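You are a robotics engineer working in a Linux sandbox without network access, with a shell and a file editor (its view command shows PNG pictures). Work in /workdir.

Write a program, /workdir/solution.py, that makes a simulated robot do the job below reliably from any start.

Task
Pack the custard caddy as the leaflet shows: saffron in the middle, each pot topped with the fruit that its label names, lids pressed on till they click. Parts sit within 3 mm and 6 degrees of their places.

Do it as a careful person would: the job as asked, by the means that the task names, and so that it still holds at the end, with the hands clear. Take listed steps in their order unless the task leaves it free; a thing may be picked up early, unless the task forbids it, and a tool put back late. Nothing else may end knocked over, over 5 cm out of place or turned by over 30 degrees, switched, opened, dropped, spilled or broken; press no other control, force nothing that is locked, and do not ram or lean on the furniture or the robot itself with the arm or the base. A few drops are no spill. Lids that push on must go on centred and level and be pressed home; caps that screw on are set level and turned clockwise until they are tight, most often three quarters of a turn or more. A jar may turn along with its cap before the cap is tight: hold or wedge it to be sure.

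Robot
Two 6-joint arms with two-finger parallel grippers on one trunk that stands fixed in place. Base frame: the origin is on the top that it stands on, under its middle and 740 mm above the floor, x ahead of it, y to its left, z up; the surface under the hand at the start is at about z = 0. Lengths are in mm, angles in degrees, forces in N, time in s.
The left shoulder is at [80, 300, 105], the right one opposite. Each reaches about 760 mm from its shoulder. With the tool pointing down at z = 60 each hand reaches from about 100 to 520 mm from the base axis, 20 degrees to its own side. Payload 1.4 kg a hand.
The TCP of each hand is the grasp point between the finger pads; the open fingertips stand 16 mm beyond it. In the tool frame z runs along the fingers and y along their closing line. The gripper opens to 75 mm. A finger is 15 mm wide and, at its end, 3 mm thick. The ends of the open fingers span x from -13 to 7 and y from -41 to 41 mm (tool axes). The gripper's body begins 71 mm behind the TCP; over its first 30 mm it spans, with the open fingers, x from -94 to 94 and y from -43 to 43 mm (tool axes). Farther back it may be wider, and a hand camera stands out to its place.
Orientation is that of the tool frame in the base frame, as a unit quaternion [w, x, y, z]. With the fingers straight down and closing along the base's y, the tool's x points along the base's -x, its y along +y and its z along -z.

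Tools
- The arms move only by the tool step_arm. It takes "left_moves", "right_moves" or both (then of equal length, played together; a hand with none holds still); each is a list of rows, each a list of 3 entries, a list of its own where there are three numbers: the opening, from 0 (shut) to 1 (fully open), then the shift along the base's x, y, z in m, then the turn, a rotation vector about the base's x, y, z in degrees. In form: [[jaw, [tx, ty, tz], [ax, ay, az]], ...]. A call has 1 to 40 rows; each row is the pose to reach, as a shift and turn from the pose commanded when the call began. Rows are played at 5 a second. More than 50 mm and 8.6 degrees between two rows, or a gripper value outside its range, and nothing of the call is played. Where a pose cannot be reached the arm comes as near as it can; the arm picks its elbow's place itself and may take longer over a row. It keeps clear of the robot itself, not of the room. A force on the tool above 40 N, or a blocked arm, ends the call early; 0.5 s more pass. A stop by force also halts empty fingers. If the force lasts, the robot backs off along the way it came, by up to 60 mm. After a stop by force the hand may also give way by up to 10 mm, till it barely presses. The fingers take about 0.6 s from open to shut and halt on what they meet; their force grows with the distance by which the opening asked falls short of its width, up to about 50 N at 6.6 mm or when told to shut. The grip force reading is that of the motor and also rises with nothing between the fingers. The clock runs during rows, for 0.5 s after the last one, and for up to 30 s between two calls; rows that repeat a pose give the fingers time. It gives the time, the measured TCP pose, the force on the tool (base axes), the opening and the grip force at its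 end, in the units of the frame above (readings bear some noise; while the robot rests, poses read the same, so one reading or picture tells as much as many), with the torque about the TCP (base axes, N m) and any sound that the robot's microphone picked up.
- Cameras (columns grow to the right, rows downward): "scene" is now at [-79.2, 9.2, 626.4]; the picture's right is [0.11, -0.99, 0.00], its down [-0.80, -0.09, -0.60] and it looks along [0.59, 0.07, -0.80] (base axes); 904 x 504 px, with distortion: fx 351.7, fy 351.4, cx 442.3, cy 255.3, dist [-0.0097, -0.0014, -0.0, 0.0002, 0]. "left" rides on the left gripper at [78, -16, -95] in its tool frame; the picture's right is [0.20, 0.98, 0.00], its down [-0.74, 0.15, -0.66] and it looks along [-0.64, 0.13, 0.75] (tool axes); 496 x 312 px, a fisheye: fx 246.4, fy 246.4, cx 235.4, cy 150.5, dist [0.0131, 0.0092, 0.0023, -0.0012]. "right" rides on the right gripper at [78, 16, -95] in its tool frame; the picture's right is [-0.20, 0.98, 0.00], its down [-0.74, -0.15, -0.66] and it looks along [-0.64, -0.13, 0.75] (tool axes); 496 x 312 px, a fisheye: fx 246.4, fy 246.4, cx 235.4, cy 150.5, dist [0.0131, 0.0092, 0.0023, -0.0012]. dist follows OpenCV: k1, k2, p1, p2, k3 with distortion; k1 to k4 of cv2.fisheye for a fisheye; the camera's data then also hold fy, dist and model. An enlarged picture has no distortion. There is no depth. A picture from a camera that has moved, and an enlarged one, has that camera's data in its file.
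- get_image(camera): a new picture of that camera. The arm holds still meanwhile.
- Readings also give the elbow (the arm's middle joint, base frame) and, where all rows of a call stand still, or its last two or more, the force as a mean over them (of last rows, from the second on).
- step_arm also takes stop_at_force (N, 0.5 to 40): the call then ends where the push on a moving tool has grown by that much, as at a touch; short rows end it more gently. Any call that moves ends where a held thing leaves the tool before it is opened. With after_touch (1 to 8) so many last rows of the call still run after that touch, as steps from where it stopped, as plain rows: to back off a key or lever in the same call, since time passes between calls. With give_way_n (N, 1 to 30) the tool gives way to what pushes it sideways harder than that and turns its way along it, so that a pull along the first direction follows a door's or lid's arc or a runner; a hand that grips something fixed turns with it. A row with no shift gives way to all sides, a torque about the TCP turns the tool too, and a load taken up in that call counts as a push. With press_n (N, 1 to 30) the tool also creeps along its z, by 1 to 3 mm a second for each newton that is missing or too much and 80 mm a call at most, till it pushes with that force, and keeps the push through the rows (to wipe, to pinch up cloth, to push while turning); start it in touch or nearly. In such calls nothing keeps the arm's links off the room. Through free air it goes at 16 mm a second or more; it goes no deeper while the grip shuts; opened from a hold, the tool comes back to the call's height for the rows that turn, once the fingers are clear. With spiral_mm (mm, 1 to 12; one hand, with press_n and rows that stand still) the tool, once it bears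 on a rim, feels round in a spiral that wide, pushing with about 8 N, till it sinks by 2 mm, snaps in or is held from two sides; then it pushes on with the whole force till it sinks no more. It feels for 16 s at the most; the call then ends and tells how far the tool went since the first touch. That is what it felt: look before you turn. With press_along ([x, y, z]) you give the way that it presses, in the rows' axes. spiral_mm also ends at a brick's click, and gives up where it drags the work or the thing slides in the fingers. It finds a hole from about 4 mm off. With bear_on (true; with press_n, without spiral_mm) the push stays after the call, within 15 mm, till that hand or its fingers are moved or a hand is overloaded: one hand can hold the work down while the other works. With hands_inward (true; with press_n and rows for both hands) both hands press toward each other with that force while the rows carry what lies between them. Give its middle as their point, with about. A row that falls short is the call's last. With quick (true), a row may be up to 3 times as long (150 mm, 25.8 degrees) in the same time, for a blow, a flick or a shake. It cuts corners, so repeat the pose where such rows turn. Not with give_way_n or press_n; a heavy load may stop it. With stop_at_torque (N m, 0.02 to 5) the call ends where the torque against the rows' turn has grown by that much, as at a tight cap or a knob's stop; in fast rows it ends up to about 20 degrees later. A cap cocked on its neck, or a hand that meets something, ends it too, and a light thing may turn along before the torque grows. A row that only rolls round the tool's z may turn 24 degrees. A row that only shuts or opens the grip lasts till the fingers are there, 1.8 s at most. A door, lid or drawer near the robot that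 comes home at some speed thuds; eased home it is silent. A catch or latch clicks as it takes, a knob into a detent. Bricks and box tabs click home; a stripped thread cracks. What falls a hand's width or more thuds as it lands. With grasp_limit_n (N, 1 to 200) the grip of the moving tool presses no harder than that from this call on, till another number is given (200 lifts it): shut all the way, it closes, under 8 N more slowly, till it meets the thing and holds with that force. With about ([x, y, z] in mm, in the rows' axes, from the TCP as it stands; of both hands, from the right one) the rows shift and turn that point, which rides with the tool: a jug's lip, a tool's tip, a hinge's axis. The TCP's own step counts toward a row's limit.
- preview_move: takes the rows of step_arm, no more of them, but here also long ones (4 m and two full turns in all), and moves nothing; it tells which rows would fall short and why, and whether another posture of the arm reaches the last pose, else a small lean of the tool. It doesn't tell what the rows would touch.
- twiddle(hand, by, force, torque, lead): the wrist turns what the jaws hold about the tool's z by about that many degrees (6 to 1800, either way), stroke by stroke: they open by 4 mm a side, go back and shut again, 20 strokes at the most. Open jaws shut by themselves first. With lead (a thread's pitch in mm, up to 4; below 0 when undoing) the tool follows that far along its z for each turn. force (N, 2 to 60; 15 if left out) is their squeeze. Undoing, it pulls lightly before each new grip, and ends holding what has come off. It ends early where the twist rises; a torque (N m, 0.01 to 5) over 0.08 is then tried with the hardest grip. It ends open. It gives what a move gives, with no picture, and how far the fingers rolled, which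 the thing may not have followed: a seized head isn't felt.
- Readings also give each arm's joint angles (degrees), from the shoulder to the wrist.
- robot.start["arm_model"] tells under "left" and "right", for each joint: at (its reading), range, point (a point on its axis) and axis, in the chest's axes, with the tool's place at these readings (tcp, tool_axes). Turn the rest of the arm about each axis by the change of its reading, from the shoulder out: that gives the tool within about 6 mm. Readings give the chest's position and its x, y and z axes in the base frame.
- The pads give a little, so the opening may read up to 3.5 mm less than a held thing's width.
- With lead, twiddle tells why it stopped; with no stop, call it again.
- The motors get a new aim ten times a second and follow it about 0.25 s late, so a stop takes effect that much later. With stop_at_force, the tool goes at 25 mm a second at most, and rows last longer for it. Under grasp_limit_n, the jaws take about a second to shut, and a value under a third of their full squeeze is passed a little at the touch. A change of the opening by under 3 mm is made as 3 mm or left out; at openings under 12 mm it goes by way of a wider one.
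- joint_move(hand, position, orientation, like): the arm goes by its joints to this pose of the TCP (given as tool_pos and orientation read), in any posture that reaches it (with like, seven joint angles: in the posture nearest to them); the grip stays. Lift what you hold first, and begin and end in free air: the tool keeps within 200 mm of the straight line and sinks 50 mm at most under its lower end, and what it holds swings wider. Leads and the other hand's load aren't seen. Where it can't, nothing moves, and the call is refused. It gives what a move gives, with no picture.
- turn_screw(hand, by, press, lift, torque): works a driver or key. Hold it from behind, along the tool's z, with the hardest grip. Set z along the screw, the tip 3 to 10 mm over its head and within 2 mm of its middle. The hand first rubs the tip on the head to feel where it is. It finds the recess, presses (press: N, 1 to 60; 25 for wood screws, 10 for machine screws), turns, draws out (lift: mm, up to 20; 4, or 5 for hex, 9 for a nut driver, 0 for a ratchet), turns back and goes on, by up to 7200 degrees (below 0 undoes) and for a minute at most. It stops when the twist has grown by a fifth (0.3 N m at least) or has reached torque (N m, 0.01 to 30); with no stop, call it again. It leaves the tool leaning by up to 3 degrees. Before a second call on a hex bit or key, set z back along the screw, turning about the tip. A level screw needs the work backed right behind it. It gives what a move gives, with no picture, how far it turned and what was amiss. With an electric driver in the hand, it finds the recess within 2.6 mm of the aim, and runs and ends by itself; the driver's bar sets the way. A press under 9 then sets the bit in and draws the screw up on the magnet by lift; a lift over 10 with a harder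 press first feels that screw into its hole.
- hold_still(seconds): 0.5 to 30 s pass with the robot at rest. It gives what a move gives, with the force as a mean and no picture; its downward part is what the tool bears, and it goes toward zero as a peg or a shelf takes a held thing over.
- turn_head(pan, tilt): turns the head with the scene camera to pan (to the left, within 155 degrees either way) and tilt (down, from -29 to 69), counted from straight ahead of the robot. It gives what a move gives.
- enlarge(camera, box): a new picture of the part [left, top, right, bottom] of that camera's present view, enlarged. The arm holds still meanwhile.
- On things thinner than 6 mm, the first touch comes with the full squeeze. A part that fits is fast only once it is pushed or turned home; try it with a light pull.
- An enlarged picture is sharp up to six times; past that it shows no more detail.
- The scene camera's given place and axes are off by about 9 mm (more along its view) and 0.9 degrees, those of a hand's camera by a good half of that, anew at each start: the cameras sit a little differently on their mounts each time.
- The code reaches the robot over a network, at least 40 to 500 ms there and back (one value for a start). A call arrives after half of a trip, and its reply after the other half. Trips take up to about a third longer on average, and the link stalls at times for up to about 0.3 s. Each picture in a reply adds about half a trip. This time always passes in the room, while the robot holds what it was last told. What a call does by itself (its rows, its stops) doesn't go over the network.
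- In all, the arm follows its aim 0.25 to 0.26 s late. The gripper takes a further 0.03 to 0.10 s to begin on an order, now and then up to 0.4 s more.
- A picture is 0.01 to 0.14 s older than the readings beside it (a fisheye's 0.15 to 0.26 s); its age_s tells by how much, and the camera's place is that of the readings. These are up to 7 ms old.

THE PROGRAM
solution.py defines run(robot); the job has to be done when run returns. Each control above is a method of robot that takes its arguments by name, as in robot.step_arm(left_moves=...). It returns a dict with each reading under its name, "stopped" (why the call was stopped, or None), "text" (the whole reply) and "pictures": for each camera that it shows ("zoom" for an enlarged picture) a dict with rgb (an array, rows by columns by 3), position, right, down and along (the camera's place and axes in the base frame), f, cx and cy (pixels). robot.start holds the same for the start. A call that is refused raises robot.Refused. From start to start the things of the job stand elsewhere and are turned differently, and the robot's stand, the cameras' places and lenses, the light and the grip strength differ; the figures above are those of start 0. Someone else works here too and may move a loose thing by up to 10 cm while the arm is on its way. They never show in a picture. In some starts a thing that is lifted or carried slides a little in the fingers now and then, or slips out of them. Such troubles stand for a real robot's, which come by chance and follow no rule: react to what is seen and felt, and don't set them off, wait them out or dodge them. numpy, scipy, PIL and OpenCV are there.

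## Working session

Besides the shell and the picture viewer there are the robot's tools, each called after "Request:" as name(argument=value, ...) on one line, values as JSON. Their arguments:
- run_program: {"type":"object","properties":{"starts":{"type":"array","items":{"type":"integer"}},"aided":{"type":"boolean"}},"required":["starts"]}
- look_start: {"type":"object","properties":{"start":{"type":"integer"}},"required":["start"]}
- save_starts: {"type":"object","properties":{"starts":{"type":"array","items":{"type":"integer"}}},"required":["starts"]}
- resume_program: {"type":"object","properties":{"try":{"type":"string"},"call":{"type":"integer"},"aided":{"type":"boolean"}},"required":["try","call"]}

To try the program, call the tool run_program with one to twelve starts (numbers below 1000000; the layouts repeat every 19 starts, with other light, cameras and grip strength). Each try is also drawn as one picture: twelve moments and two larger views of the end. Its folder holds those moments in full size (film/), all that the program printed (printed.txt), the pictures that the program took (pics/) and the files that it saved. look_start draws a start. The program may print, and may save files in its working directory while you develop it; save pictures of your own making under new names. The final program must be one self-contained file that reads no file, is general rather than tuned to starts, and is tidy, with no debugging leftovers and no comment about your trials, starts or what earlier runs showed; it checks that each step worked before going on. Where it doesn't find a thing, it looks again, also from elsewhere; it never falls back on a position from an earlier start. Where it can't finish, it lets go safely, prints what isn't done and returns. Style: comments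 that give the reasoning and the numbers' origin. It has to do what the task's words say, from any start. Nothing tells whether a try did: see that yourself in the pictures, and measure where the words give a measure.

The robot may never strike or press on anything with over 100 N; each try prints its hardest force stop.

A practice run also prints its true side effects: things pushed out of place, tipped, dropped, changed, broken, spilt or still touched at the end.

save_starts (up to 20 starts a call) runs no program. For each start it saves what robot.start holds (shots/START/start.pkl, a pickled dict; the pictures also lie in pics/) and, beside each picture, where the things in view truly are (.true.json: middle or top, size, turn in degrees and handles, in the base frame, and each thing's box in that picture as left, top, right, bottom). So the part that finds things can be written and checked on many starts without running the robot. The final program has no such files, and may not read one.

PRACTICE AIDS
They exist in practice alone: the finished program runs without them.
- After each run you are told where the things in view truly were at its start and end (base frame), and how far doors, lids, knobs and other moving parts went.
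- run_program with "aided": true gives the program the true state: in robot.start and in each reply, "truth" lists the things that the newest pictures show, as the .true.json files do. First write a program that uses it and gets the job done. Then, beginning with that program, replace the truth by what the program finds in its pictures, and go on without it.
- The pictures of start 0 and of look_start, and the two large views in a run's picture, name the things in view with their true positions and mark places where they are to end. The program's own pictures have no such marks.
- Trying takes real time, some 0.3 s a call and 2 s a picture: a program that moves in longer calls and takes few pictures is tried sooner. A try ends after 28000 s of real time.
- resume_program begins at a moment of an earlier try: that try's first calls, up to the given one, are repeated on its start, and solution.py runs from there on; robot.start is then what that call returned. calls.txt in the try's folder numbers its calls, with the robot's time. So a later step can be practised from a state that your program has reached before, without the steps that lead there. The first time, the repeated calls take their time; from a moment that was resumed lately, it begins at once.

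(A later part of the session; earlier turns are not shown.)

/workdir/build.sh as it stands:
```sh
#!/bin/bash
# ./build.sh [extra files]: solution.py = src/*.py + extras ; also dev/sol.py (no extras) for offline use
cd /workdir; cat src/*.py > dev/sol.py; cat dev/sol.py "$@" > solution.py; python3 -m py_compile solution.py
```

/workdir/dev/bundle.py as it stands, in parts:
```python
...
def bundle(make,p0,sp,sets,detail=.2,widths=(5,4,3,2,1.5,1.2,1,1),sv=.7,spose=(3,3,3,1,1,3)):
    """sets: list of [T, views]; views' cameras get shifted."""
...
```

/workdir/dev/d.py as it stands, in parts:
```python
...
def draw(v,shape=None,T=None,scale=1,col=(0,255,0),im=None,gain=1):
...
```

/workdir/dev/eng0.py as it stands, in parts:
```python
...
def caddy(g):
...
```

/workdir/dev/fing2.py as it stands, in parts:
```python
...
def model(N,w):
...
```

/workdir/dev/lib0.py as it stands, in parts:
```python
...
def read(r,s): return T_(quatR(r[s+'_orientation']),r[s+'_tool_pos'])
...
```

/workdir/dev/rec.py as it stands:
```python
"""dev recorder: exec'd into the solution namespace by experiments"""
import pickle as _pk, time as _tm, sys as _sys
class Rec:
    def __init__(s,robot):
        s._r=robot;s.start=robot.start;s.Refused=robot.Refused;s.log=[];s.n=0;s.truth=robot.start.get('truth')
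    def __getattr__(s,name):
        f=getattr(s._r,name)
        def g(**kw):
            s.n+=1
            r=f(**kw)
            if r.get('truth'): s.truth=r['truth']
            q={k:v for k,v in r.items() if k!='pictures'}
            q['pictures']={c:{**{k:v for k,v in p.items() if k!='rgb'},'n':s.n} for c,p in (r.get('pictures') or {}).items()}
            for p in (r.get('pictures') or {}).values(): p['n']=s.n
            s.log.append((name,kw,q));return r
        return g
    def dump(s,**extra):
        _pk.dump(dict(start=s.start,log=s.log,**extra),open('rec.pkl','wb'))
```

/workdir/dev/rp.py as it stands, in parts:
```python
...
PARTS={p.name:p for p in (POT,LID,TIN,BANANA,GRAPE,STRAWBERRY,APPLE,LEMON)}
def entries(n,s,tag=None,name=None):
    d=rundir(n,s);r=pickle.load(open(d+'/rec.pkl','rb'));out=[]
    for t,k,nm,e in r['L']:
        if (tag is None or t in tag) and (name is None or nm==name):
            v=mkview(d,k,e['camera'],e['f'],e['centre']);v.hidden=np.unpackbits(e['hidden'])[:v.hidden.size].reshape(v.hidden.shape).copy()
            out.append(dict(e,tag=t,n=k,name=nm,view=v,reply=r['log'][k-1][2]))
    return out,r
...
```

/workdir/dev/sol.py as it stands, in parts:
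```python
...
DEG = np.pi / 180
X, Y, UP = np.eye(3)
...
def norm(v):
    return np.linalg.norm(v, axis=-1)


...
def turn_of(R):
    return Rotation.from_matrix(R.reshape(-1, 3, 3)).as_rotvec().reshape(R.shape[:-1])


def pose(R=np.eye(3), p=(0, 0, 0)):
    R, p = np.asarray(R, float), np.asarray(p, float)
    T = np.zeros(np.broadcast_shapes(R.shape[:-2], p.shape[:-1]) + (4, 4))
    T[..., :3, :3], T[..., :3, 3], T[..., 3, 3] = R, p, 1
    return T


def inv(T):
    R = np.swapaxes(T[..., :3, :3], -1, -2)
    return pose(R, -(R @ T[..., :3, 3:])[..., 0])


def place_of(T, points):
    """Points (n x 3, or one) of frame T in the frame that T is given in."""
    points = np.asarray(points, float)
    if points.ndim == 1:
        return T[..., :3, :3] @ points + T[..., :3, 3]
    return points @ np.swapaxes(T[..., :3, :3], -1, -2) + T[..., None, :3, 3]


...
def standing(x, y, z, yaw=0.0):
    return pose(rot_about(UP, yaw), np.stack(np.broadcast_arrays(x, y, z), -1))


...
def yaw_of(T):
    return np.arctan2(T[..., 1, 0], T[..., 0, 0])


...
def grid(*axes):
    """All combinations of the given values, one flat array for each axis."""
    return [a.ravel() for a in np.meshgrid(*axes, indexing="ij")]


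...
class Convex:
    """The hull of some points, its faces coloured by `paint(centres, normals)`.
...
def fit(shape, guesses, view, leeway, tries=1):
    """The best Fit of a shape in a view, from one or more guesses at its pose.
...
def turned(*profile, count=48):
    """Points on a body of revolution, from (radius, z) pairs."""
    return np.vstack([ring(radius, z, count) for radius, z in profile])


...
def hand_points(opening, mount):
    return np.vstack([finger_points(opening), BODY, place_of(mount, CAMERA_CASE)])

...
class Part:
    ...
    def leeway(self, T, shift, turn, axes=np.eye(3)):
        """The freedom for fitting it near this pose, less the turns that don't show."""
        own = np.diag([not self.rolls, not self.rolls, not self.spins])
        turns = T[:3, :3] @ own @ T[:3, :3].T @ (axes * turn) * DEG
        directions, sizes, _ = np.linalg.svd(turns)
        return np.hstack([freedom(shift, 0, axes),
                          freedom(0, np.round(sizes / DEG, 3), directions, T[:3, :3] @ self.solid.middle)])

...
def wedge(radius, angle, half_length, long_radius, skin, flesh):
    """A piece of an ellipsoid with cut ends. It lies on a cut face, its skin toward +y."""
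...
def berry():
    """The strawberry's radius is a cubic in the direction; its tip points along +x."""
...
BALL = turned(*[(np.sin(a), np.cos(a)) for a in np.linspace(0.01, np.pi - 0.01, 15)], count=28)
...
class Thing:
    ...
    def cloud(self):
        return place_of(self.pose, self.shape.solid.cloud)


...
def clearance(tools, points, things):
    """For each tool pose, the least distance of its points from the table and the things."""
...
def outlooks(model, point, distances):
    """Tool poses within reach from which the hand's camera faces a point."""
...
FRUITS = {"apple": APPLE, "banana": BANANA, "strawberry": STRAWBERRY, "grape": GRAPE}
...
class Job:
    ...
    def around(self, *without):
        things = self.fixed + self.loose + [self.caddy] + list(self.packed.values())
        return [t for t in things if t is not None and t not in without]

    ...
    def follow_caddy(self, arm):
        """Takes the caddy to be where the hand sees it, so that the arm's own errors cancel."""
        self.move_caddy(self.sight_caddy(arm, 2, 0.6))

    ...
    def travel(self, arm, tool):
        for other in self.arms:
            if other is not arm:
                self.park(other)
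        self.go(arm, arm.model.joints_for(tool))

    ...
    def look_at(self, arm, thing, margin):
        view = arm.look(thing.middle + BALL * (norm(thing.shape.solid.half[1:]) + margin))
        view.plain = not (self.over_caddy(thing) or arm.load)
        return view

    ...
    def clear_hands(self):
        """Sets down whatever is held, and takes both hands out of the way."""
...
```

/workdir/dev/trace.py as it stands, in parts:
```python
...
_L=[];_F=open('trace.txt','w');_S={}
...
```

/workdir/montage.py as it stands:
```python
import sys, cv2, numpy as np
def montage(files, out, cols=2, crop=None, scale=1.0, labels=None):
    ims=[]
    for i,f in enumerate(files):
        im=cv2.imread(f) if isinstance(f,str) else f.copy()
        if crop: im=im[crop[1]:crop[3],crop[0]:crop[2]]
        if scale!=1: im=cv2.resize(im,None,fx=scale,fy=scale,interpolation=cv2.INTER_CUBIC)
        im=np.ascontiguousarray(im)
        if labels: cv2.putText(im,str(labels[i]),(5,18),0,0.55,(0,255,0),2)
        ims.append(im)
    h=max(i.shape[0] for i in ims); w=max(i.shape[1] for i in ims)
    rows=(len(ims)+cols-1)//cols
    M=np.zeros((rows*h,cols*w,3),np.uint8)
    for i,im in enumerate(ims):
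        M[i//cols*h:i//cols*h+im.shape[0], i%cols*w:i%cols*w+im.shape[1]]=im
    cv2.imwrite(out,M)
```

```bash
cd /workdir; tail -42 runs/021_start3/solution.py; cat runs/021_start3/printed.txt | cut -c1-200 | head -70
```

```text
        t+=' '+' '.join(l for l in r['text'].splitlines() if 'sound' in l.lower() or 'click' in l.lower() or 'hear' in l.lower() or 'reach' in l.lower())
    elif tag=='slip': t='%s at %s: %s'%(a[1].thing.shape.name,a[1].thing.middle.round(),a[0].reply['stopped'])
    elif tag=='gripped': t='w %.1f f %.1f'%(a[0].opening,a[0].reply[a[0].side+'_finger_force'])
    else: t=' '.join(str(x) for x in a)
    print(R.n,tag,t,file=_F,flush=True)
_SH={x.name:x for x in (POT,LID,TIN,BANANA,GRAPE,STRAWBERRY,APPLE,LEMON,Board,Leaflet,Post,Plate,Caddy)}
def _save():
    j=_S['job'];f=lambda L:[(t.shape.name,t.pose) for t in L]
    if j.caddy is not None: _pk.dump(dict(start=_S['R'].start,caddy=j.caddy.pose,fixed=f(j.fixed),loose=f(j.loose),packed=[(p.name,w,t.pose) for (p,w),t in j.packed.items()],head=j.head.camera,arms=[(a.model.errors,a.lead,a.jaw,a.calibrated) for a in j.arms]),open('state_%04d.pkl'%_S['R'].n,'wb'))
def _load(R,fn,n):
    d=_pk.load(open(fn,'rb'));now=R.start;R.start=d['start'];j=Job(R);f=lambda L:[Thing(_SH[n],T) for n,T in L];R.n=n
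    j.caddy=Thing(Caddy,d['caddy']);j.fixed=f(d['fixed']);j.loose=f(d['loose']);j.packed={(_SH[p],w):Thing(_SH[p],T) for p,w,T in d['packed']}
    j.head=Head.__new__(Head);j.head.lens=Lens(R,'scene');j.head.camera=d['head'];j.head.calibrated=True
    r=R.hold_still(seconds=0.5)
    for a,(e,lead,jaw,c) in zip(j.arms,d['arms']):
        a.model=ArmModel(a.side,a.model.given_mount,e);a.lead,a.jaw,a.calibrated=lead,jaw,c;a.note(r)
    return j
_RESUME=None
def _experiment(job):
    try: job.pack_all();job.clear_hands()
    except Trouble as t: log('TROUBLE',t);job.work()
def run(robot):
    R=_S['R']=Rec(robot);t0=_tm.time();c0=_tm.process_time();job=_S['job']=_load(R,*_RESUME) if _RESUME else Job(R)
    try: _experiment(job) if _RESUME else job.work()
    except Exception: print(_tb.format_exc()[-300:]);print(_tb.format_exc(),file=_F)
    finally:
        R.dump(L=_L,models={a.side:(a.model.given_mount,a.model.errors) for a in job.arms});print('calls',R.n,'real %.0f cpu %.0f'%(_tm.time()-t0,_tm.process_time()-c0));_F.flush()
_RESUME=('/workdir/runs/020_start3/state_0376.pkl',357)
def jac(q):
    T=forward(q);return np.array([step_between(T,forward(q+1e-5*e))/1e-5 for e in np.eye(6)]).T
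def _experiment(job):
    arm=job.arms[1];arm.jaw=0;lid=[t for t in job.loose if t.shape is LID and job.over_caddy(t)][0]
    T0=arm.tool;arm.glide(shifted(T0,-8*UP));q0=arm.q.copy();T1=arm.tool
    K=np.array([80,80,80,15,15,15.]);per=-jac(q0)[2]/1000/K;prev=0
    for F in (3,6,9,12,15,18,21,24,27,30,33):
        aims=arm.model.reading_at(q0+np.array([prev,(prev+F)/2,F,F,F])[:,None]*per);prev=F
        ok=arm.send(step_between(aims[0],aims[1:]));r=arm.reply
        extra={k:v for k,v in r.items() if not k.startswith(('left','right','chest','head','text','truth','pictures'))}
        print(F,_st(T1,arm.tool),r['right_force'],r.get('right_mean force'),extra,((arm.q-q0)/DEG).round(1))
        if not ok or len(extra)>2: print(r['text'][:200],'...',r['text'][-300:]);break
    aims=arm.model.reading_at(q0+np.linspace(prev,0,8)[:,None]*per);arm.send(step_between(aims[0],aims[1:]));print(_st(T1,arm.tool),arm.reply['right_force'])
    arm.rise(40);job.misplacement(arm,lid,'apple')
3 [-2.1 -1.3 -2.2] [-0.4  0.5 -0.2] [0.7, -0.7, 1.7] [0.36, -0.29, 1.81] {'stopped': None, 't': 630.7} [ 0.1  0.1  0.2  0.4 -0.1  0.3]
6 [-2.5 -1.2 -3.4] [-0.4  0.6 -0.1] [-1.1, -0.7, 5.3] [-0.39, -0.44, 5.04] {'stopped': None, 't': 632.3} [0.1 0.  0.5 0.2 0.1 0.2]
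9 [-2.5 -1.2 -4.1] [-0.5  1.   0. ] [0.3, 0.2, 9.4] [0.4, 0.11, 8.69] {'stopped': None, 't': 633.9} [0.  0.4 0.  0.7 0.3 0.1]
12 [-3.3 -0.9 -5.1] [-0.4  1.   0. ] [0.2, 0.0, 10.4] [0.64, -0.12, 11.02] {'stopped': None, 't': 635.5} [0.1 0.2 0.5 0.3 0.3 0.2]
15 [-3.2 -1.2 -5.9] [-0.5  1.1  0. ] [-0.7, -1.0, 14.3] [0.01, -0.02, 14.21] {'stopped': None, 't': 637.1} [0.  0.3 0.5 0.3 0.4 0.2]
18 [-4.  -2.  -7.2] [-0.6  1.3  0. ] [-0.3, -0.2, 16.1] [-1.18, -0.81, 16.52] {'stopped': None, 't': 638.7} [-0.   0.2  0.9  0.3  0.5  0.2]
21 [-4.9 -1.9 -8.3] [-0.8  1.6  0.1] [-0.5, -0.6, 18.2] [-1.63, -1.52, 18.41] {'stopped': None, 't': 640.3} [0.1 0.4 0.7 0.6 0.5 0.2]
24 [ -6.2  -2.6 -12.1] [-1.1  1.9  0.1] [-0.4, 0.1, 23.1] [-0.22, -0.02, 22.44] {'stopped': None, 't': 641.9, 'heard': 'snap'} [0.1 0.4 1.4 0.2 0.5 0.3]
t: 641.9
left_tool_pos: [259.4, 371.7, 332.0]
left_orientation: [0.375, -0.164, 0.91, 0.066]
left_force: [-0.1, -0.8, -0.1]
left_mean force: [0.08, 0.61, 0.07]
left_wrist_torque: [0.02, 0.02, 0.0]
lef ... oint angles: [47.5, 32.2, 0.0, 67.7, 46.4, 91.0, 0.4]
right_elbow: [167.9, -182.1, 328.0]
right joints allow a turn about the tool's z of: [120.0, -120.0]
chest position: [0.2, -0.1, 105.1]
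chest axes: [[1.0, 0.0, 0.0003], [0.0, 1.0, 0.0], [-0.0003, 0.0, 1.0]]
head pan, tilt: [0.0, 56.0]
heard: snap
[-0.5 -1.  -0.7] [-0.1 -0.  -0.2] [-2.6, -2.7, -3.1]
calls 371 real 19 cpu 0
```

```bash
cd /workdir; cat > tmp/ex.py <<'EOF'
_RESUME=('/workdir/runs/020_start3/state_0327.pkl',327)
def _experiment(job):
    for arm in job.arms:
        arm.jaw=70
    for (part,well),thing in list(job.packed.items()):
        if part not in FRUITS.values(): continue
        dirs=[]
        for arm in job.arms[::-1]:
            for k in range(5):
                tools=outlooks(arm.model,thing.middle,[150,175,200])
                room=clearance(tools,hand_points(arm.jaw,arm.model.mount),job.around())
                tools=tools[room>14]
                if not len(tools): break
                al=(tools@arm.model.mount)[:,:3,2];ok=al[:,2]<-0.45;tools,al=tools[ok],al[ok]
                if not len(tools): break
                nov=np.min([norm(al-d) for d in dirs],0) if dirs else -al[:,2]
                i=np.argmax(nov);dirs.append(al[i]);job.travel(arm,tools[i])
                try: job.follow_caddy(arm)
                except Trouble: continue
                view=job.look_at(arm,thing,9);view.camera=inv(job.caddy.pose)@view.camera
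                g=inv(job.caddy.pose)@thing.pose
                _L.append(('multi',_S['R'].n,part.name,dict(camera=view.camera,f=view.f,centre=view.centre,hidden=np.packbits(view.hidden),guess=g,pose=g,score=0)))
    job.clear_hands()
EOF
./build.sh dev/trace.py tmp/ex.py; grep -n "plan" runs/020_start3/trace.txt | tail -8
```

```text
173:327 plan lid apple cost 3.4 right final (True, True, 0) lean 22 at [ 495. -286.   27.]
207:376 plan lid apple cost 3.7 left final (True, True, 0) lean 15 at [420.  53.  80.]
242:424 plan lid apple cost 3.9 left final (True, True, 0) lean 15 at [422.  54.  80.]
278:472 plan lid apple cost 3.8 left final (True, True, 0) lean 15 at [421.  54.  79.]
314:523 plan lid apple cost 3.7 left final (True, True, 0) lean 22 at [421.  53.  79.]
349:571 plan lid apple cost 3.8 left final (True, True, 0) lean 22 at [421.  54.  79.]
384:620 plan lid apple cost 3.8 left final (True, True, 0) lean 22 at [421.  53.  80.]
419:668 plan lid apple cost 3.8 left final (True, True, 0) lean 22 at [422.  53.  80.]
```

Request:
resume_program(try="020_start3", call=327, aided=true)

```text
start 3: the program ran to its end; ended at 861 s after 151 calls; force stops 0; side effects: none; picture: runs/024_start3/film.png
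truly, at the start (base frame, mm): custard caddy middle [363.0, 14.0, 15.0], turned -91.0 degrees; saffron tin middle [390.0, 449.0, 20.0], turned 40.0 degrees; custard pot middle [433.0, 356.0, 37.0], turned -167.0 degrees; custard pot middle [324.0, 273.0, 37.0], turned 91.0 degrees; custard pot middle [222.0, 379.0, 31.0], turned 118.0 degrees; custard pot middle [424.0, 274.0, 37.0], turned 91.0 degrees; ripe strawberry middle [225.0, -103.0, 14.0], turned 10.0 degrees; seedless grape middle [342.0, -161.0, 21.0], turned 149.0 degrees; apple piece middle [254.0, -193.0, 21.0], turned -147.0 degrees; banana slice middle [476.0, 206.0, 18.0], turned 97.0 degrees; dome lid middle [312.0, -320.0, 32.0], turned -16.0 degrees; dome lid middle [314.0, -423.0, 29.0], turned -79.0 degrees; dome lid middle [409.0, -331.0, 32.0], turned 77.0 degrees; dome lid middle [498.0, -275.0, 27.0], turned 10.0 degrees; lid board middle [355.0, -283.0, 5.0], turned -90.0 degrees; pot board middle [374.0, 277.0, 5.0], turned -89.0 degrees
truly, at the end (base frame, mm): custard caddy middle [363.0, 14.0, 15.0], turned -91.0 degrees; saffron tin middle [365.0, 13.0, 31.0], turned -56.0 degrees; custard pot middle [414.0, -37.0, 38.0], turned 117.0 degrees; custard pot middle [315.0, -35.0, 38.0], turned 29.0 degrees; custard pot middle [315.0, 64.0, 38.0], turned 70.0 degrees; custard pot middle [415.0, 63.0, 38.0], turned 69.0 degrees; ripe strawberry middle [316.0, 65.0, 69.0], turned 5.0 degrees; seedless grape middle [314.0, -34.0, 66.0], turned 167.0 degrees; apple piece middle [418.0, 63.0, 66.0], turned -91.0 degrees; banana slice middle [415.0, -37.0, 63.0], turned 66.0 degrees; dome lid middle [312.0, -320.0, 32.0], turned -16.0 degrees; dome lid middle [314.0, -423.0, 29.0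], turned -79.0 degrees; dome lid middle [409.0, -331.0, 32.0], turned 77.0 degrees; dome lid middle [498.0, -275.0, 27.0], turned 10.0 degrees; lid board middle [355.0, -283.0, 5.0], turned -90.0 degrees; pot board middle [374.0, 277.0, 5.0], turned -89.0 degrees
calls 478 real 198 cpu 11
```

```bash
cd /workdir; cat > dev/fm1.py <<'EOF'
from rp import *
E,r=entries(24,3,('multi',));print(len(E))
ims=[]
for nm in ('apple','banana','strawberry','grape'):
    es=[e for e in E if e['name']==nm];part=PARTS[nm]
    for e in es[:10]:
        v=e['view'];v.plain=False
        f=fit(part,e['guess'],v,part.leeway(e['guess'],(2.5,2.5,.5),4),tries=3)
        print(nm,'%.2f'%f.score,place_of(f.pose,part.solid.middle).round(1),(turn_of(f.pose[:3,:3])/DEG).round(1),(v.eye-e['guess'][:3,3]).round())
        ims.append(draw(v,part,f.pose,.6))
tr=[l[2].get('truth') for l in r['log'] if l[2].get('truth')][-1]
for x in tr:
    if x['name'] in('custard caddy','ripe strawberry','seedless grape','apple piece','banana slice'): print({k:x[k] for k in x if k not in('box','handles')})
montage(ims[:20],'/workdir/tmp/m0.png',5);montage(ims[20:],'/workdir/tmp/m1.png',5)
EOF
cd dev && python3 fm1.py
```

```text
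picmap 81 80Traceback (most recent call last):
  File "/workdir/dev/fm1.py", line 2, in <module>
    E,r=entries(24,3,('multi',));print(len(E))
        ~~~~~~~^^^^^^^^^^^^^^^^^
  File "/workdir/dev/rp.py", line 9, in entries
    out.append(dict(e,tag=t,n=k,name=nm,view=v,reply=r['log'][k-1][2]))
                                                     ~~~~~~~~^^^^^
IndexError: list index out of range
```

```bash
cd /workdir; python3 - <<'EOF'
s=open('dev/rp.py').read()
s=s.replace("out=[]\n","out=[];off=next(p['n']-i-1 for i,l in enumerate(r['log']) for p in l[2]['pictures'].values())\n",1).replace("r['log'][k-1][2]","r['log'][k-1-off][2]")
open('dev/rp.py','w').write(s)
EOF
cd dev && python3 fm1.py
```

```text
picmap 81 80
40
apple 0.97 [-49.5  52.4  65.5] [-1.5  0.2 -0.1] [  2. -50. 179.]
apple 0.73 [-50.   51.5  65.6] [-1.2 -0.8  0.5] [157. -77. 105.]
apple 0.83 [-49.7  52.2  65.7] [-4.6  0.7  0.4] [  47. -156.  124.]
apple 0.83 [-50.2  51.7  65.5] [-0.5 -0.6  0.4] [149.  34. 140.]
apple 0.88 [-49.2  52.5  65.6] [-2.2  1.1  0.5] [ -48. -103.  140.]
apple 0.83 [-48.4  51.6  65.6] [-0.2  1.   0. ] [-129.   57.  118.]
apple 0.74 [-49.   52.3  66. ] [-0.9  0.1 -0.2] [-147.  -46.   92.]
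apple 0.95 [-49.2  52.2  65.6] [-0.9  0.4  0. ] [-64.  18. 146.]
apple 0.84 [-49.8  51.5  65. ] [-2.5 -0.  -0.2] [ 64. -18. 140.]
apple 0.80 [-50.3  52.3  65.3] [-2.9  1.5  0.8] [ 72. -85. 144.]
banana 0.77 [50.6 50.3 62.8] [-1.  -1.8 -0. ] [ 14. -40. 175.]
banana 0.78 [50.6 50.3 62.8] [-0.3  0.4 -0. ] [149.  26.  91.]
banana 0.78 [50.8 50.5 62.8] [-0.2 -1.1 -0. ] [-119.  -71.  111.]
banana 0.78 [50.3 50.3 62.8] [ 0.1 -0.1 -0. ] [110. -87. 112.]
banana 0.86 [50.6 50.3 62.8] [0.1 0.2 0. ] [  20. -141.  110.]
banana 0.82 [51.1 50.2 62.8] [-0.2  0.3 -0. ] [-108.   -1.  141.]
banana 0.80 [50.8 50.3 62.8] [0.2 0.5 0. ] [-71. -55. 163.]
banana 0.79 [50.8 50.6 62.9] [ 0.2  0.4 -0. ] [ -69. -113.  123.]
banana 0.82 [50.4 50.  62.8] [ 0.1  0.  -0. ] [ 55. -98. 135.]
banana 0.87 [50.2 50.5 62.8] [ 0.7  0.1 -0. ] [ -30. -139.  108.]
strawberry 0.88 [-50.8 -49.7  68.7] [-0. -0. 95.] [  9. -42. 179.]
strawberry 0.75 [-51.  -50.3  68.7] [-0. -0. 91.] [ 91. 103. 115.]
strawberry 0.80 [-50.9 -49.9  68.7] [-0.  -0.  95.2] [145. -42. 102.]
strawberry 0.81 [-50.4 -50.   68.7] [ 0.  -0.  87.5] [ -49. -132.  117.]
strawberry 0.83 [-51.5 -49.2  68.7] [-0.  -0.  90.3] [  72. -135.   95.]
strawberry 0.76 [-51.  -49.5  68.7] [-0. -0. 90.] [-152.   36.   99.]
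strawberry 0.77 [-50.6 -49.7  68.7] [-0.  -0.  94.4] [-57.  28. 148.]
strawberry 0.75 [-50.7 -49.8  68.8] [ 0.   0.  88.6] [-133.  -80.  100.]
strawberry 0.89 [-50.4 -49.7  68.7] [-0.   0.  94.2] [-59. -45. 145.]
strawberry 0.81 [-52.1 -49.5  68.7] [ 0.  -0.  90.2] [ 81. -50. 131.]
grape 0.38 [ 47.5 -51.3  65.5] [ 0.  0. -0.] [ 38.   8. 179.]
grape 0.55 [ 48.1 -49.7  65.3] [ 0.   0.  -0.4] [  -5. -152.   98.]
grape 0.58 [ 48.5 -50.8  66. ] [-0.  -0.   2.3] [140. -67.  96.]
grape 0.46 [ 49.2 -50.8  65.5] [-0.  -0.   1.1] [-85. -68. 146.]
grape 0.51 [ 47.8 -51.3  65.6] [-0.  -0.   1.2] [108.  88. 116.]
grape 0.49 [ 49.5 -52.4  65.5] [-0. -0.  0.] [-102.  100.  119.]
grape 0.46 [ 47.8 -50.3  65.5] [-0.  -0.   0.9] [ 20. -80. 164.]
grape 0.47 [ 49.5 -51.1  65.8] [-0.  -0.   0.3] [-139.   -3.  116.]
grape 0.45 [ 48.7 -51.6  65.4] [ 0.   0.  -0.8] [-50.  39. 144.]
grape 0.48 [ 48.1 -50.7  65.6] [-0.  -0.   0.4] [ 82. -74. 146.]
{'name': 'custard caddy', 'centre': [363.0, 14.0, 15.0], 'size': [200.0, 205.0, 29.0], 'yaw': -91.0, 'tilt': 0, 'foot_top_z': [0.0, 29.0]}
{'name': 'ripe strawberry', 'centre': [316.0, 65.0, 69.0], 'size': [31.0, 31.0, 29.0], 'yaw': 5.0, 'tilt': 0, 'foot_top_z': [55.0, 84.0]}
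{'name': 'seedless grape', 'centre': [314.0, -34.0, 66.0], 'size': [25.0, 22.0, 22.0], 'yaw': 167.0, 'tilt': 0, 'foot_top_z': [55.0, 77.0]}
{'name': 'apple piece', 'centre': [418.0, 63.0, 66.0], 'size': [36.0, 24.0, 22.0], 'yaw': -91.0, 'tilt': 0, 'foot_top_z': [55.0, 77.0]}
{'name': 'banana slice', 'centre': [415.0, -37.0, 63.0], 'size': [29.0, 29.0, 16.0], 'yaw': 66.0, 'tilt': 0, 'foot_top_z': [55.0, 71.0]}
```

View /workdir/tmp/m1.png

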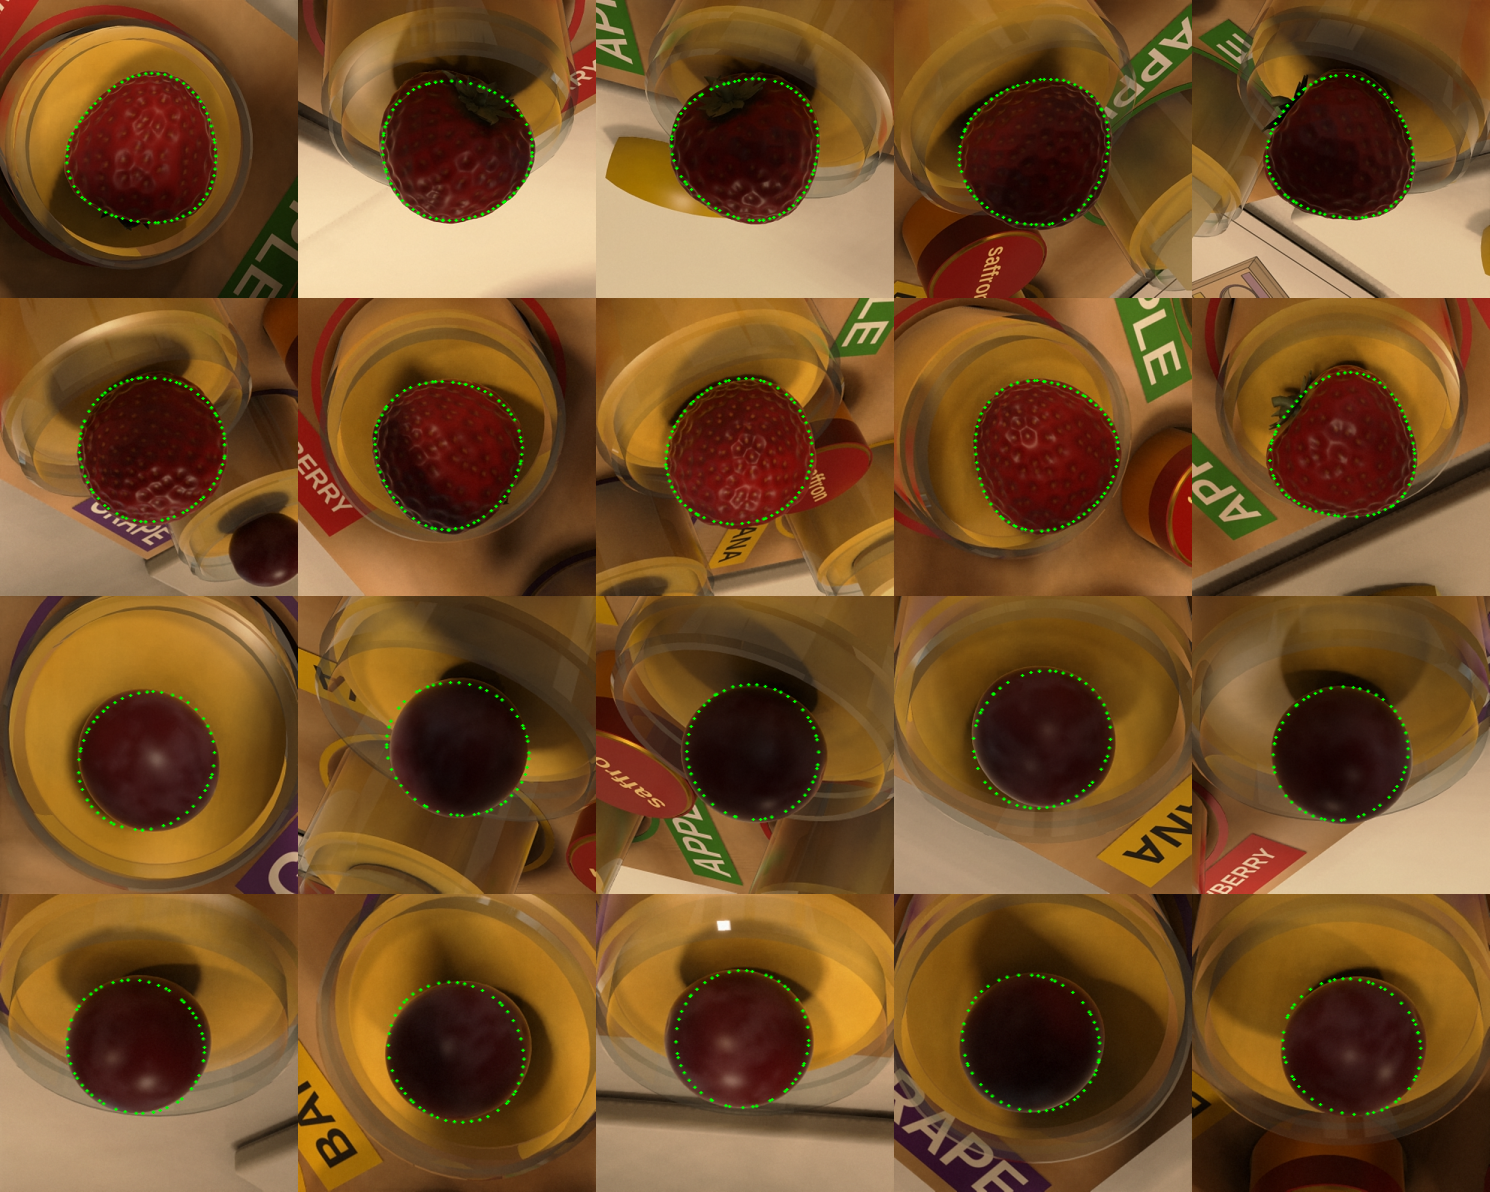

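View /workdir/tmp/m0.png

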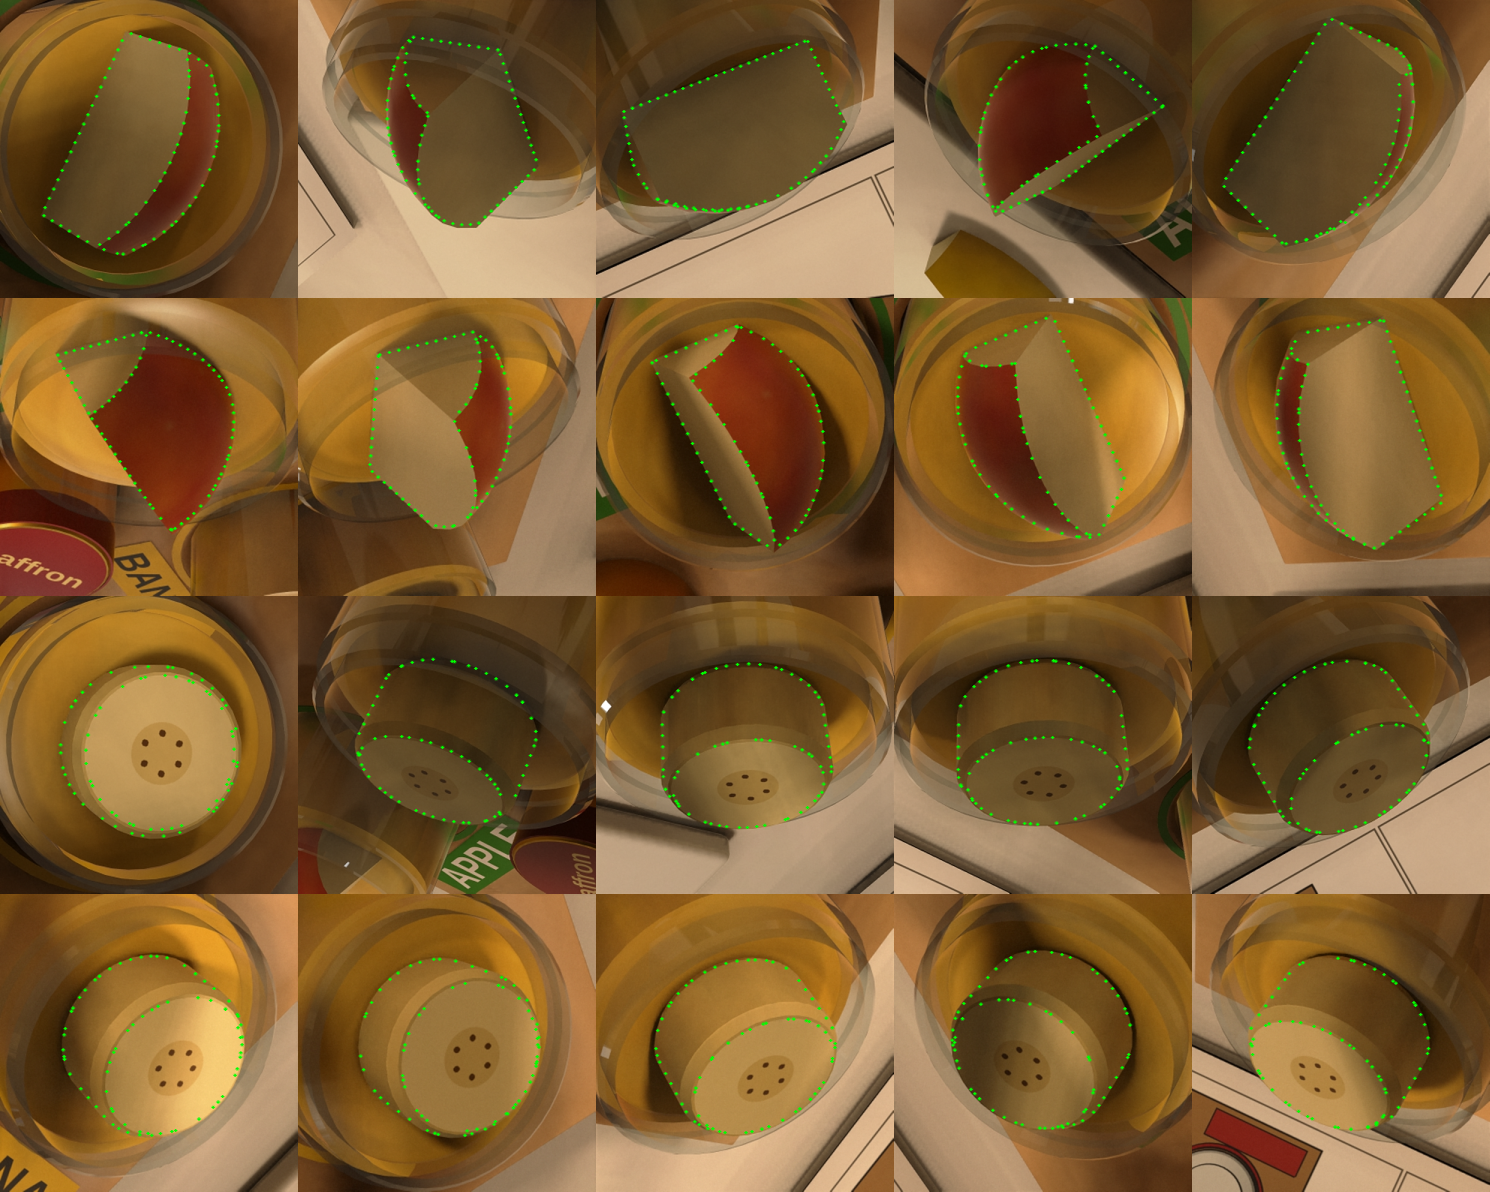

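```bash
cd /workdir; cat > dev/fm2.py <<'EOF'
from rp import *
from bundle import bundle,W
E,r=entries(24,3,('multi',))
def views(nm):
    es=[e for e in E if e['name']==nm]
    for e in es: e['view'].plain=False
    return [e['view'] for e in es],es[0]['guess']
def terms(u,deg):
    x,y,z=u.T;return np.stack([x**i*y**j*z**k for i in range(deg+1) for j in range(deg+1-i) for k in range(min(2,deg+1-i-j))],1)
ims=[]
vs,T=views('grape');T=standing(48.5,-51,54.5,78*DEG)
mk=lambda p:Convex(BALL*p[:3]*(1+np.outer(BALL[:,0],[0,1,1])*p[3])+p[2]*UP,lambda c,n:(-1.1,.5,-.12),60)
sets=[[T,vs]];p=bundle(mk,[12.2,11.1,11,0],[.7,.7,.7,.05],sets,detail=.25,sv=.4,spose=(2,2,1,.1,.1,10));T=sets[0][0];print(T[:3,3],yaw_of(T)/DEG);ims+=[draw(v,mk(p),T,.6,gain=1.5) for v in vs[:5]]
vs,T=views('apple');T=standing(-49.5,52,54.5,0)
mk=lambda p:wedge(p[0],p[1]*DEG,p[2],p[3],(-.7,.7,.36),(-.1,.06,.3))
sets=[[T,vs]];p=bundle(mk,[23.8,64.5,17.9,24.6],[.7,3,.5,1.5],sets,detail=.25,sv=.4,spose=(2,2,1,2,2,3));T=sets[0][0];print(T[:3,3],turn_of(T[:3,:3])/DEG,mk(p).cloud.max(0));ims+=[draw(v,mk(p),T,.6,gain=1.5) for v in vs[:5]]
vs,T=views('banana');T=standing(50.5,50.3,54.5,0)
mk=lambda p:Convex(turned((p[0],0),(p[1],p[2]),(p[1],p[3]-p[2]),(p[0],p[3])),lambda c,n:np.where(abs(n[:,2:])>.99,(.15,.06,.32),(-.1,.09,.42)),70)
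sets=[[T,vs]];p=bundle(mk,[12.9,14.4,2,16.3],[.5,.5,.7,.5],sets,detail=.25,sv=.4,spose=(2,2,1,.3,.3,.1));T=sets[0][0];print(T[:3,3],turn_of(T[:3,:3])/DEG);ims+=[draw(v,mk(p),T,.6,gain=1.5) for v in vs[:5]]
vs,T=views('strawberry');T=standing(-50.8,-49.8,54.5,93*DEG)
for deg in (3,4):
    A=terms(BALL,deg);p0=np.linalg.lstsq(A,norm(berry()-14.5*UP),rcond=None)[0]
    mk=lambda p:Convex(BALL*(A@p)[:,None]+14.5*UP,lambda c,n:(-1.3,.95,0),80)
    sets=[[T,vs]];p=bundle(mk,p0,[1.2]*len(p0),sets,detail=.3,sv=.4,spose=(.3,.3,.3,.1,.1,.1));T=sets[0][0];print(T[:3,3],yaw_of(T)/DEG,mk(p).cloud.min(0),mk(p).cloud.max(0));ims+=[draw(v,mk(p),T,.6,gain=1.5) for v in vs[:5]]
montage(ims,'/workdir/tmp/m0.png',5)
EOF
cd dev && python3 fm2.py
```

```text
picmap 81 80
score 0.97 [12.23 11.11 11.41 -0.02] viewshift rms 0.20
[ 48.261 -51.092  54.567] 80.2801737833898
score 0.91 [24.1  67.07 17.96 25.09] viewshift rms 0.18
[-49.497  51.665  54.8  ] [-3.556  0.014 -0.058] [17.956 12.049 22.195]
score 0.89 [13.09 14.57  1.89 16.45] viewshift rms 0.15
[50.515 50.186 55.025] [ 0.062  0.097 -0.002]
score 0.89 [14.97 -0.22  0.07 -0.27  0.3   1.48  0.61  0.02 -0.3   0.35 -2.91 -2.63  0.56  0.49 -1.49  0.43] viewshift rms 0.14
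[-50.63  -49.776  54.424] 93.00074890777034 [-15.205 -14.96   -0.694] [15.975 15.956 29.257]
score 0.90 [14.94 -0.31 -0.26 -0.55  0.61  1.48  0.99  0.76 -0.35  0.18  0.    0.44 -2.59 -2.82 -0.17  0.34  0.45  0.47 -1.43  0.12  0.53  0.44 -0.45 -0.74  0.12] viewshift rms 0.09
[-50.64  -49.832  54.478] 93.0039575607212 [-14.993 -14.983  -0.756] [16.129 15.934 29.137]
```

```bash
cd /workdir; cat > dev/fm3.py <<'EOF'
from rp import *
from bundle import bundle,W
E,r=entries(24,3,('multi',))
def views(nm):
    es=[e for e in E if e['name']==nm]
    for e in es: e['view'].plain=False
    return [e['view'] for e in es],es[0]['guess']
ims=[]
def wedge2(p):
    radius,angle,hl,lr,tall,lift=p
    x,swing=grid(np.linspace(-hl,hl,13),np.linspace(0,angle*DEG,9));r=radius*np.sqrt(1-(x/lr)**2)*(1+tall*np.sin(swing)**2+lift*np.sin(3*swing))
    a=angle*DEG
    cloud=np.vstack([np.stack([x,r*np.cos(swing),r*np.sin(swing)],1),[-hl*X,hl*X]]);cuts=np.array([X,-X,-UP,[0,-np.sin(a),np.cos(a)]])
    return Convex(cloud-Y*radius/2,lambda c,n:np.where((n@cuts.T).max(1,keepdims=True)>.999,(-.1,.06,.3),(-.7,.7,.36)),80)
for sp,spose in (([.7,3,.5,1.5,0,0],(2,2,.05,.05,.05,3)),([.7,3,.5,1.5,.05,.03],(2,2,.05,.05,.05,3)),([.7,3,.5,1.5,.05,.03],(2,2,1,3,.05,3))):
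    vs,T=views('apple');T=standing(-49.5,52,55,0)
    sets=[[T,vs]];p=bundle(wedge2,[24,64,17.95,25,0,0],sp,sets,detail=.2,sv=.4,spose=spose);T=sets[0][0];print(T[:3,3],turn_of(T[:3,:3])/DEG,wedge2(p).cloud.max(0));ims+=[draw(v,wedge2(p),T,.8,gain=1.7) for v in (vs[1],vs[3],vs[5],vs[6])]
montage(ims,'/workdir/tmp/m0.png',4)
EOF
cd dev && python3 fm3.py
```

```text
picmap 81 80
score 0.91 [24.22 63.55 18.01 25.14  0.    0.  ] viewshift rms 0.27
[-49.597  51.811  55.031] [-0.011  0.003  0.025] [18.008 12.108 21.68 ]
score 0.92 [24.14 63.98 18.01 25.16  0.01 -0.01] viewshift rms 0.05
[-49.588  51.821  54.999] [-0.002  0.006  0.033] [18.005 12.068 21.96 ]
score 0.92 [24.13 64.2  18.   25.15  0.01 -0.01] viewshift rms 0.03
[-49.587  51.81   54.98 ] [-0.243  0.005  0.035] [17.998 12.065 21.988]
```

```bash
cd /workdir; ls runs/012_start95/pics; python3 - <<'EOF'
import cv2,glob
from montage import montage
fs=sorted(glob.glob('runs/012_start95/pics/*.png'))
montage([cv2.imread(fs[-3]),cv2.imread(fs[-1])],'tmp/m0.png',2)
EOF
```

```text
000_left.json
000_left.png
000_right.json
000_right.png
000_scene.json
000_scene.png
005_scene.json
005_scene.png
006_zoom.json
006_zoom.png
007_zoom.json
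007_zoom.png
008_zoom.json
008_zoom.png
009_zoom.json
009_zoom.png
010_zoom.json
010_zoom.png
011_zoom.json
011_zoom.png
012_zoom.json
012_zoom.png
013_zoom.json
013_zoom.png
014_zoom.json
014_zoom.png
015_zoom.json
015_zoom.png
016_zoom.json
016_zoom.png
018_zoom.json
018_zoom.png
```

```bash
cd /workdir; ls start0/pics runs | head -40; grep -l -i leaflet runs/00*/solution.py | head; python3 - <<'EOF'
import cv2,glob
from montage import montage
fs=sorted(glob.glob('runs/012_start95/pics/*.png'))
montage([cv2.imread(fs[-2]),cv2.imread(fs[-1])],'tmp/m0.png',2)
EOF
```

```text
runs:
002_start0
004_start13
005_start0
006_start0
006_start8
007_start0
008_start0
009_start0
010_start0
011_start11
012_start100
012_start101
012_start102
012_start103
012_start104
012_start95
012_start96
012_start97
012_start98
012_start99
013_start105
013_start106
013_start107
013_start108
013_start109
013_start110
013_start111
013_start112
013_start113
014_start0
015_start0
015_start1
015_start2
015_start3
015_start5
015_start7
016_start0
017_start0
017_start3
```

View /workdir/tmp/m0.png

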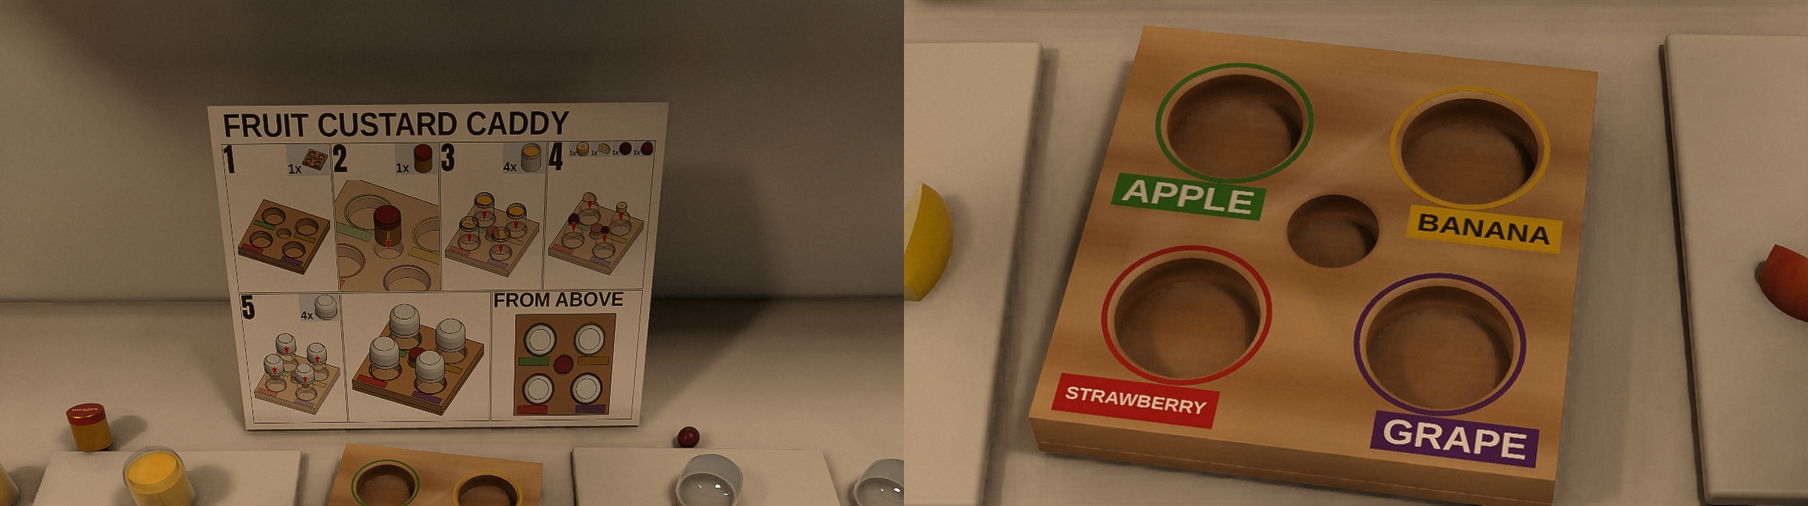

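```bash
cd /workdir; python3 - <<'EOF'
import pickle,glob
for n in range(95,114):
    d=glob.glob(f'runs/01[23]_start{n}')[0];t=pickle.load(open(d+'/rec.pkl','rb'))['out']['truth']
    if isinstance(t,dict): t=list(t.values())
    print(n%19,' '.join('%s:%s/%s'%(x['name'].split()[-1][:5] if 'straw' in x['name'] or 'grape' in x['name'] else x['name'][:5],x['tilt'],int(x['foot_top_z'][1]-x['foot_top_z'][0])) for x in t if x['tilt']))
EOF
```

```text
0 saffr:20/50 banan:33/32
1 custa:14/68 banan:27/30 dome :11/57
2 saffr:20/52 custa:15/70 grape:138/37 dome :12/56
3 custa:10/66 dome :18/62 dome :12/56
4 banan:90/41
5 custa:14/67 grape:2/23 dome :12/56
6 apple:22/36 banan:90/41 dome :11/58
7 custa:14/67 dome :11/58
8 banan:25/28
9 saffr:20/52 apple:31/40 banan:25/32
10 custa:14/70 apple:28/38 dome :10/57
11 custa:14/70 dome :10/57 dome :10/54
12 custa:16/73 custa:14/66 dome :17/66 dome :16/63
13 saffr:90/50 custa:14/70 dome :12/58
14 banan:90/35
15 custa:15/71 apple:27/35 dome :18/61
16 custa:13/69 apple:30/31 banan:29/33
17 saffr:23/51 custa:22/77
18 custa:17/68
```

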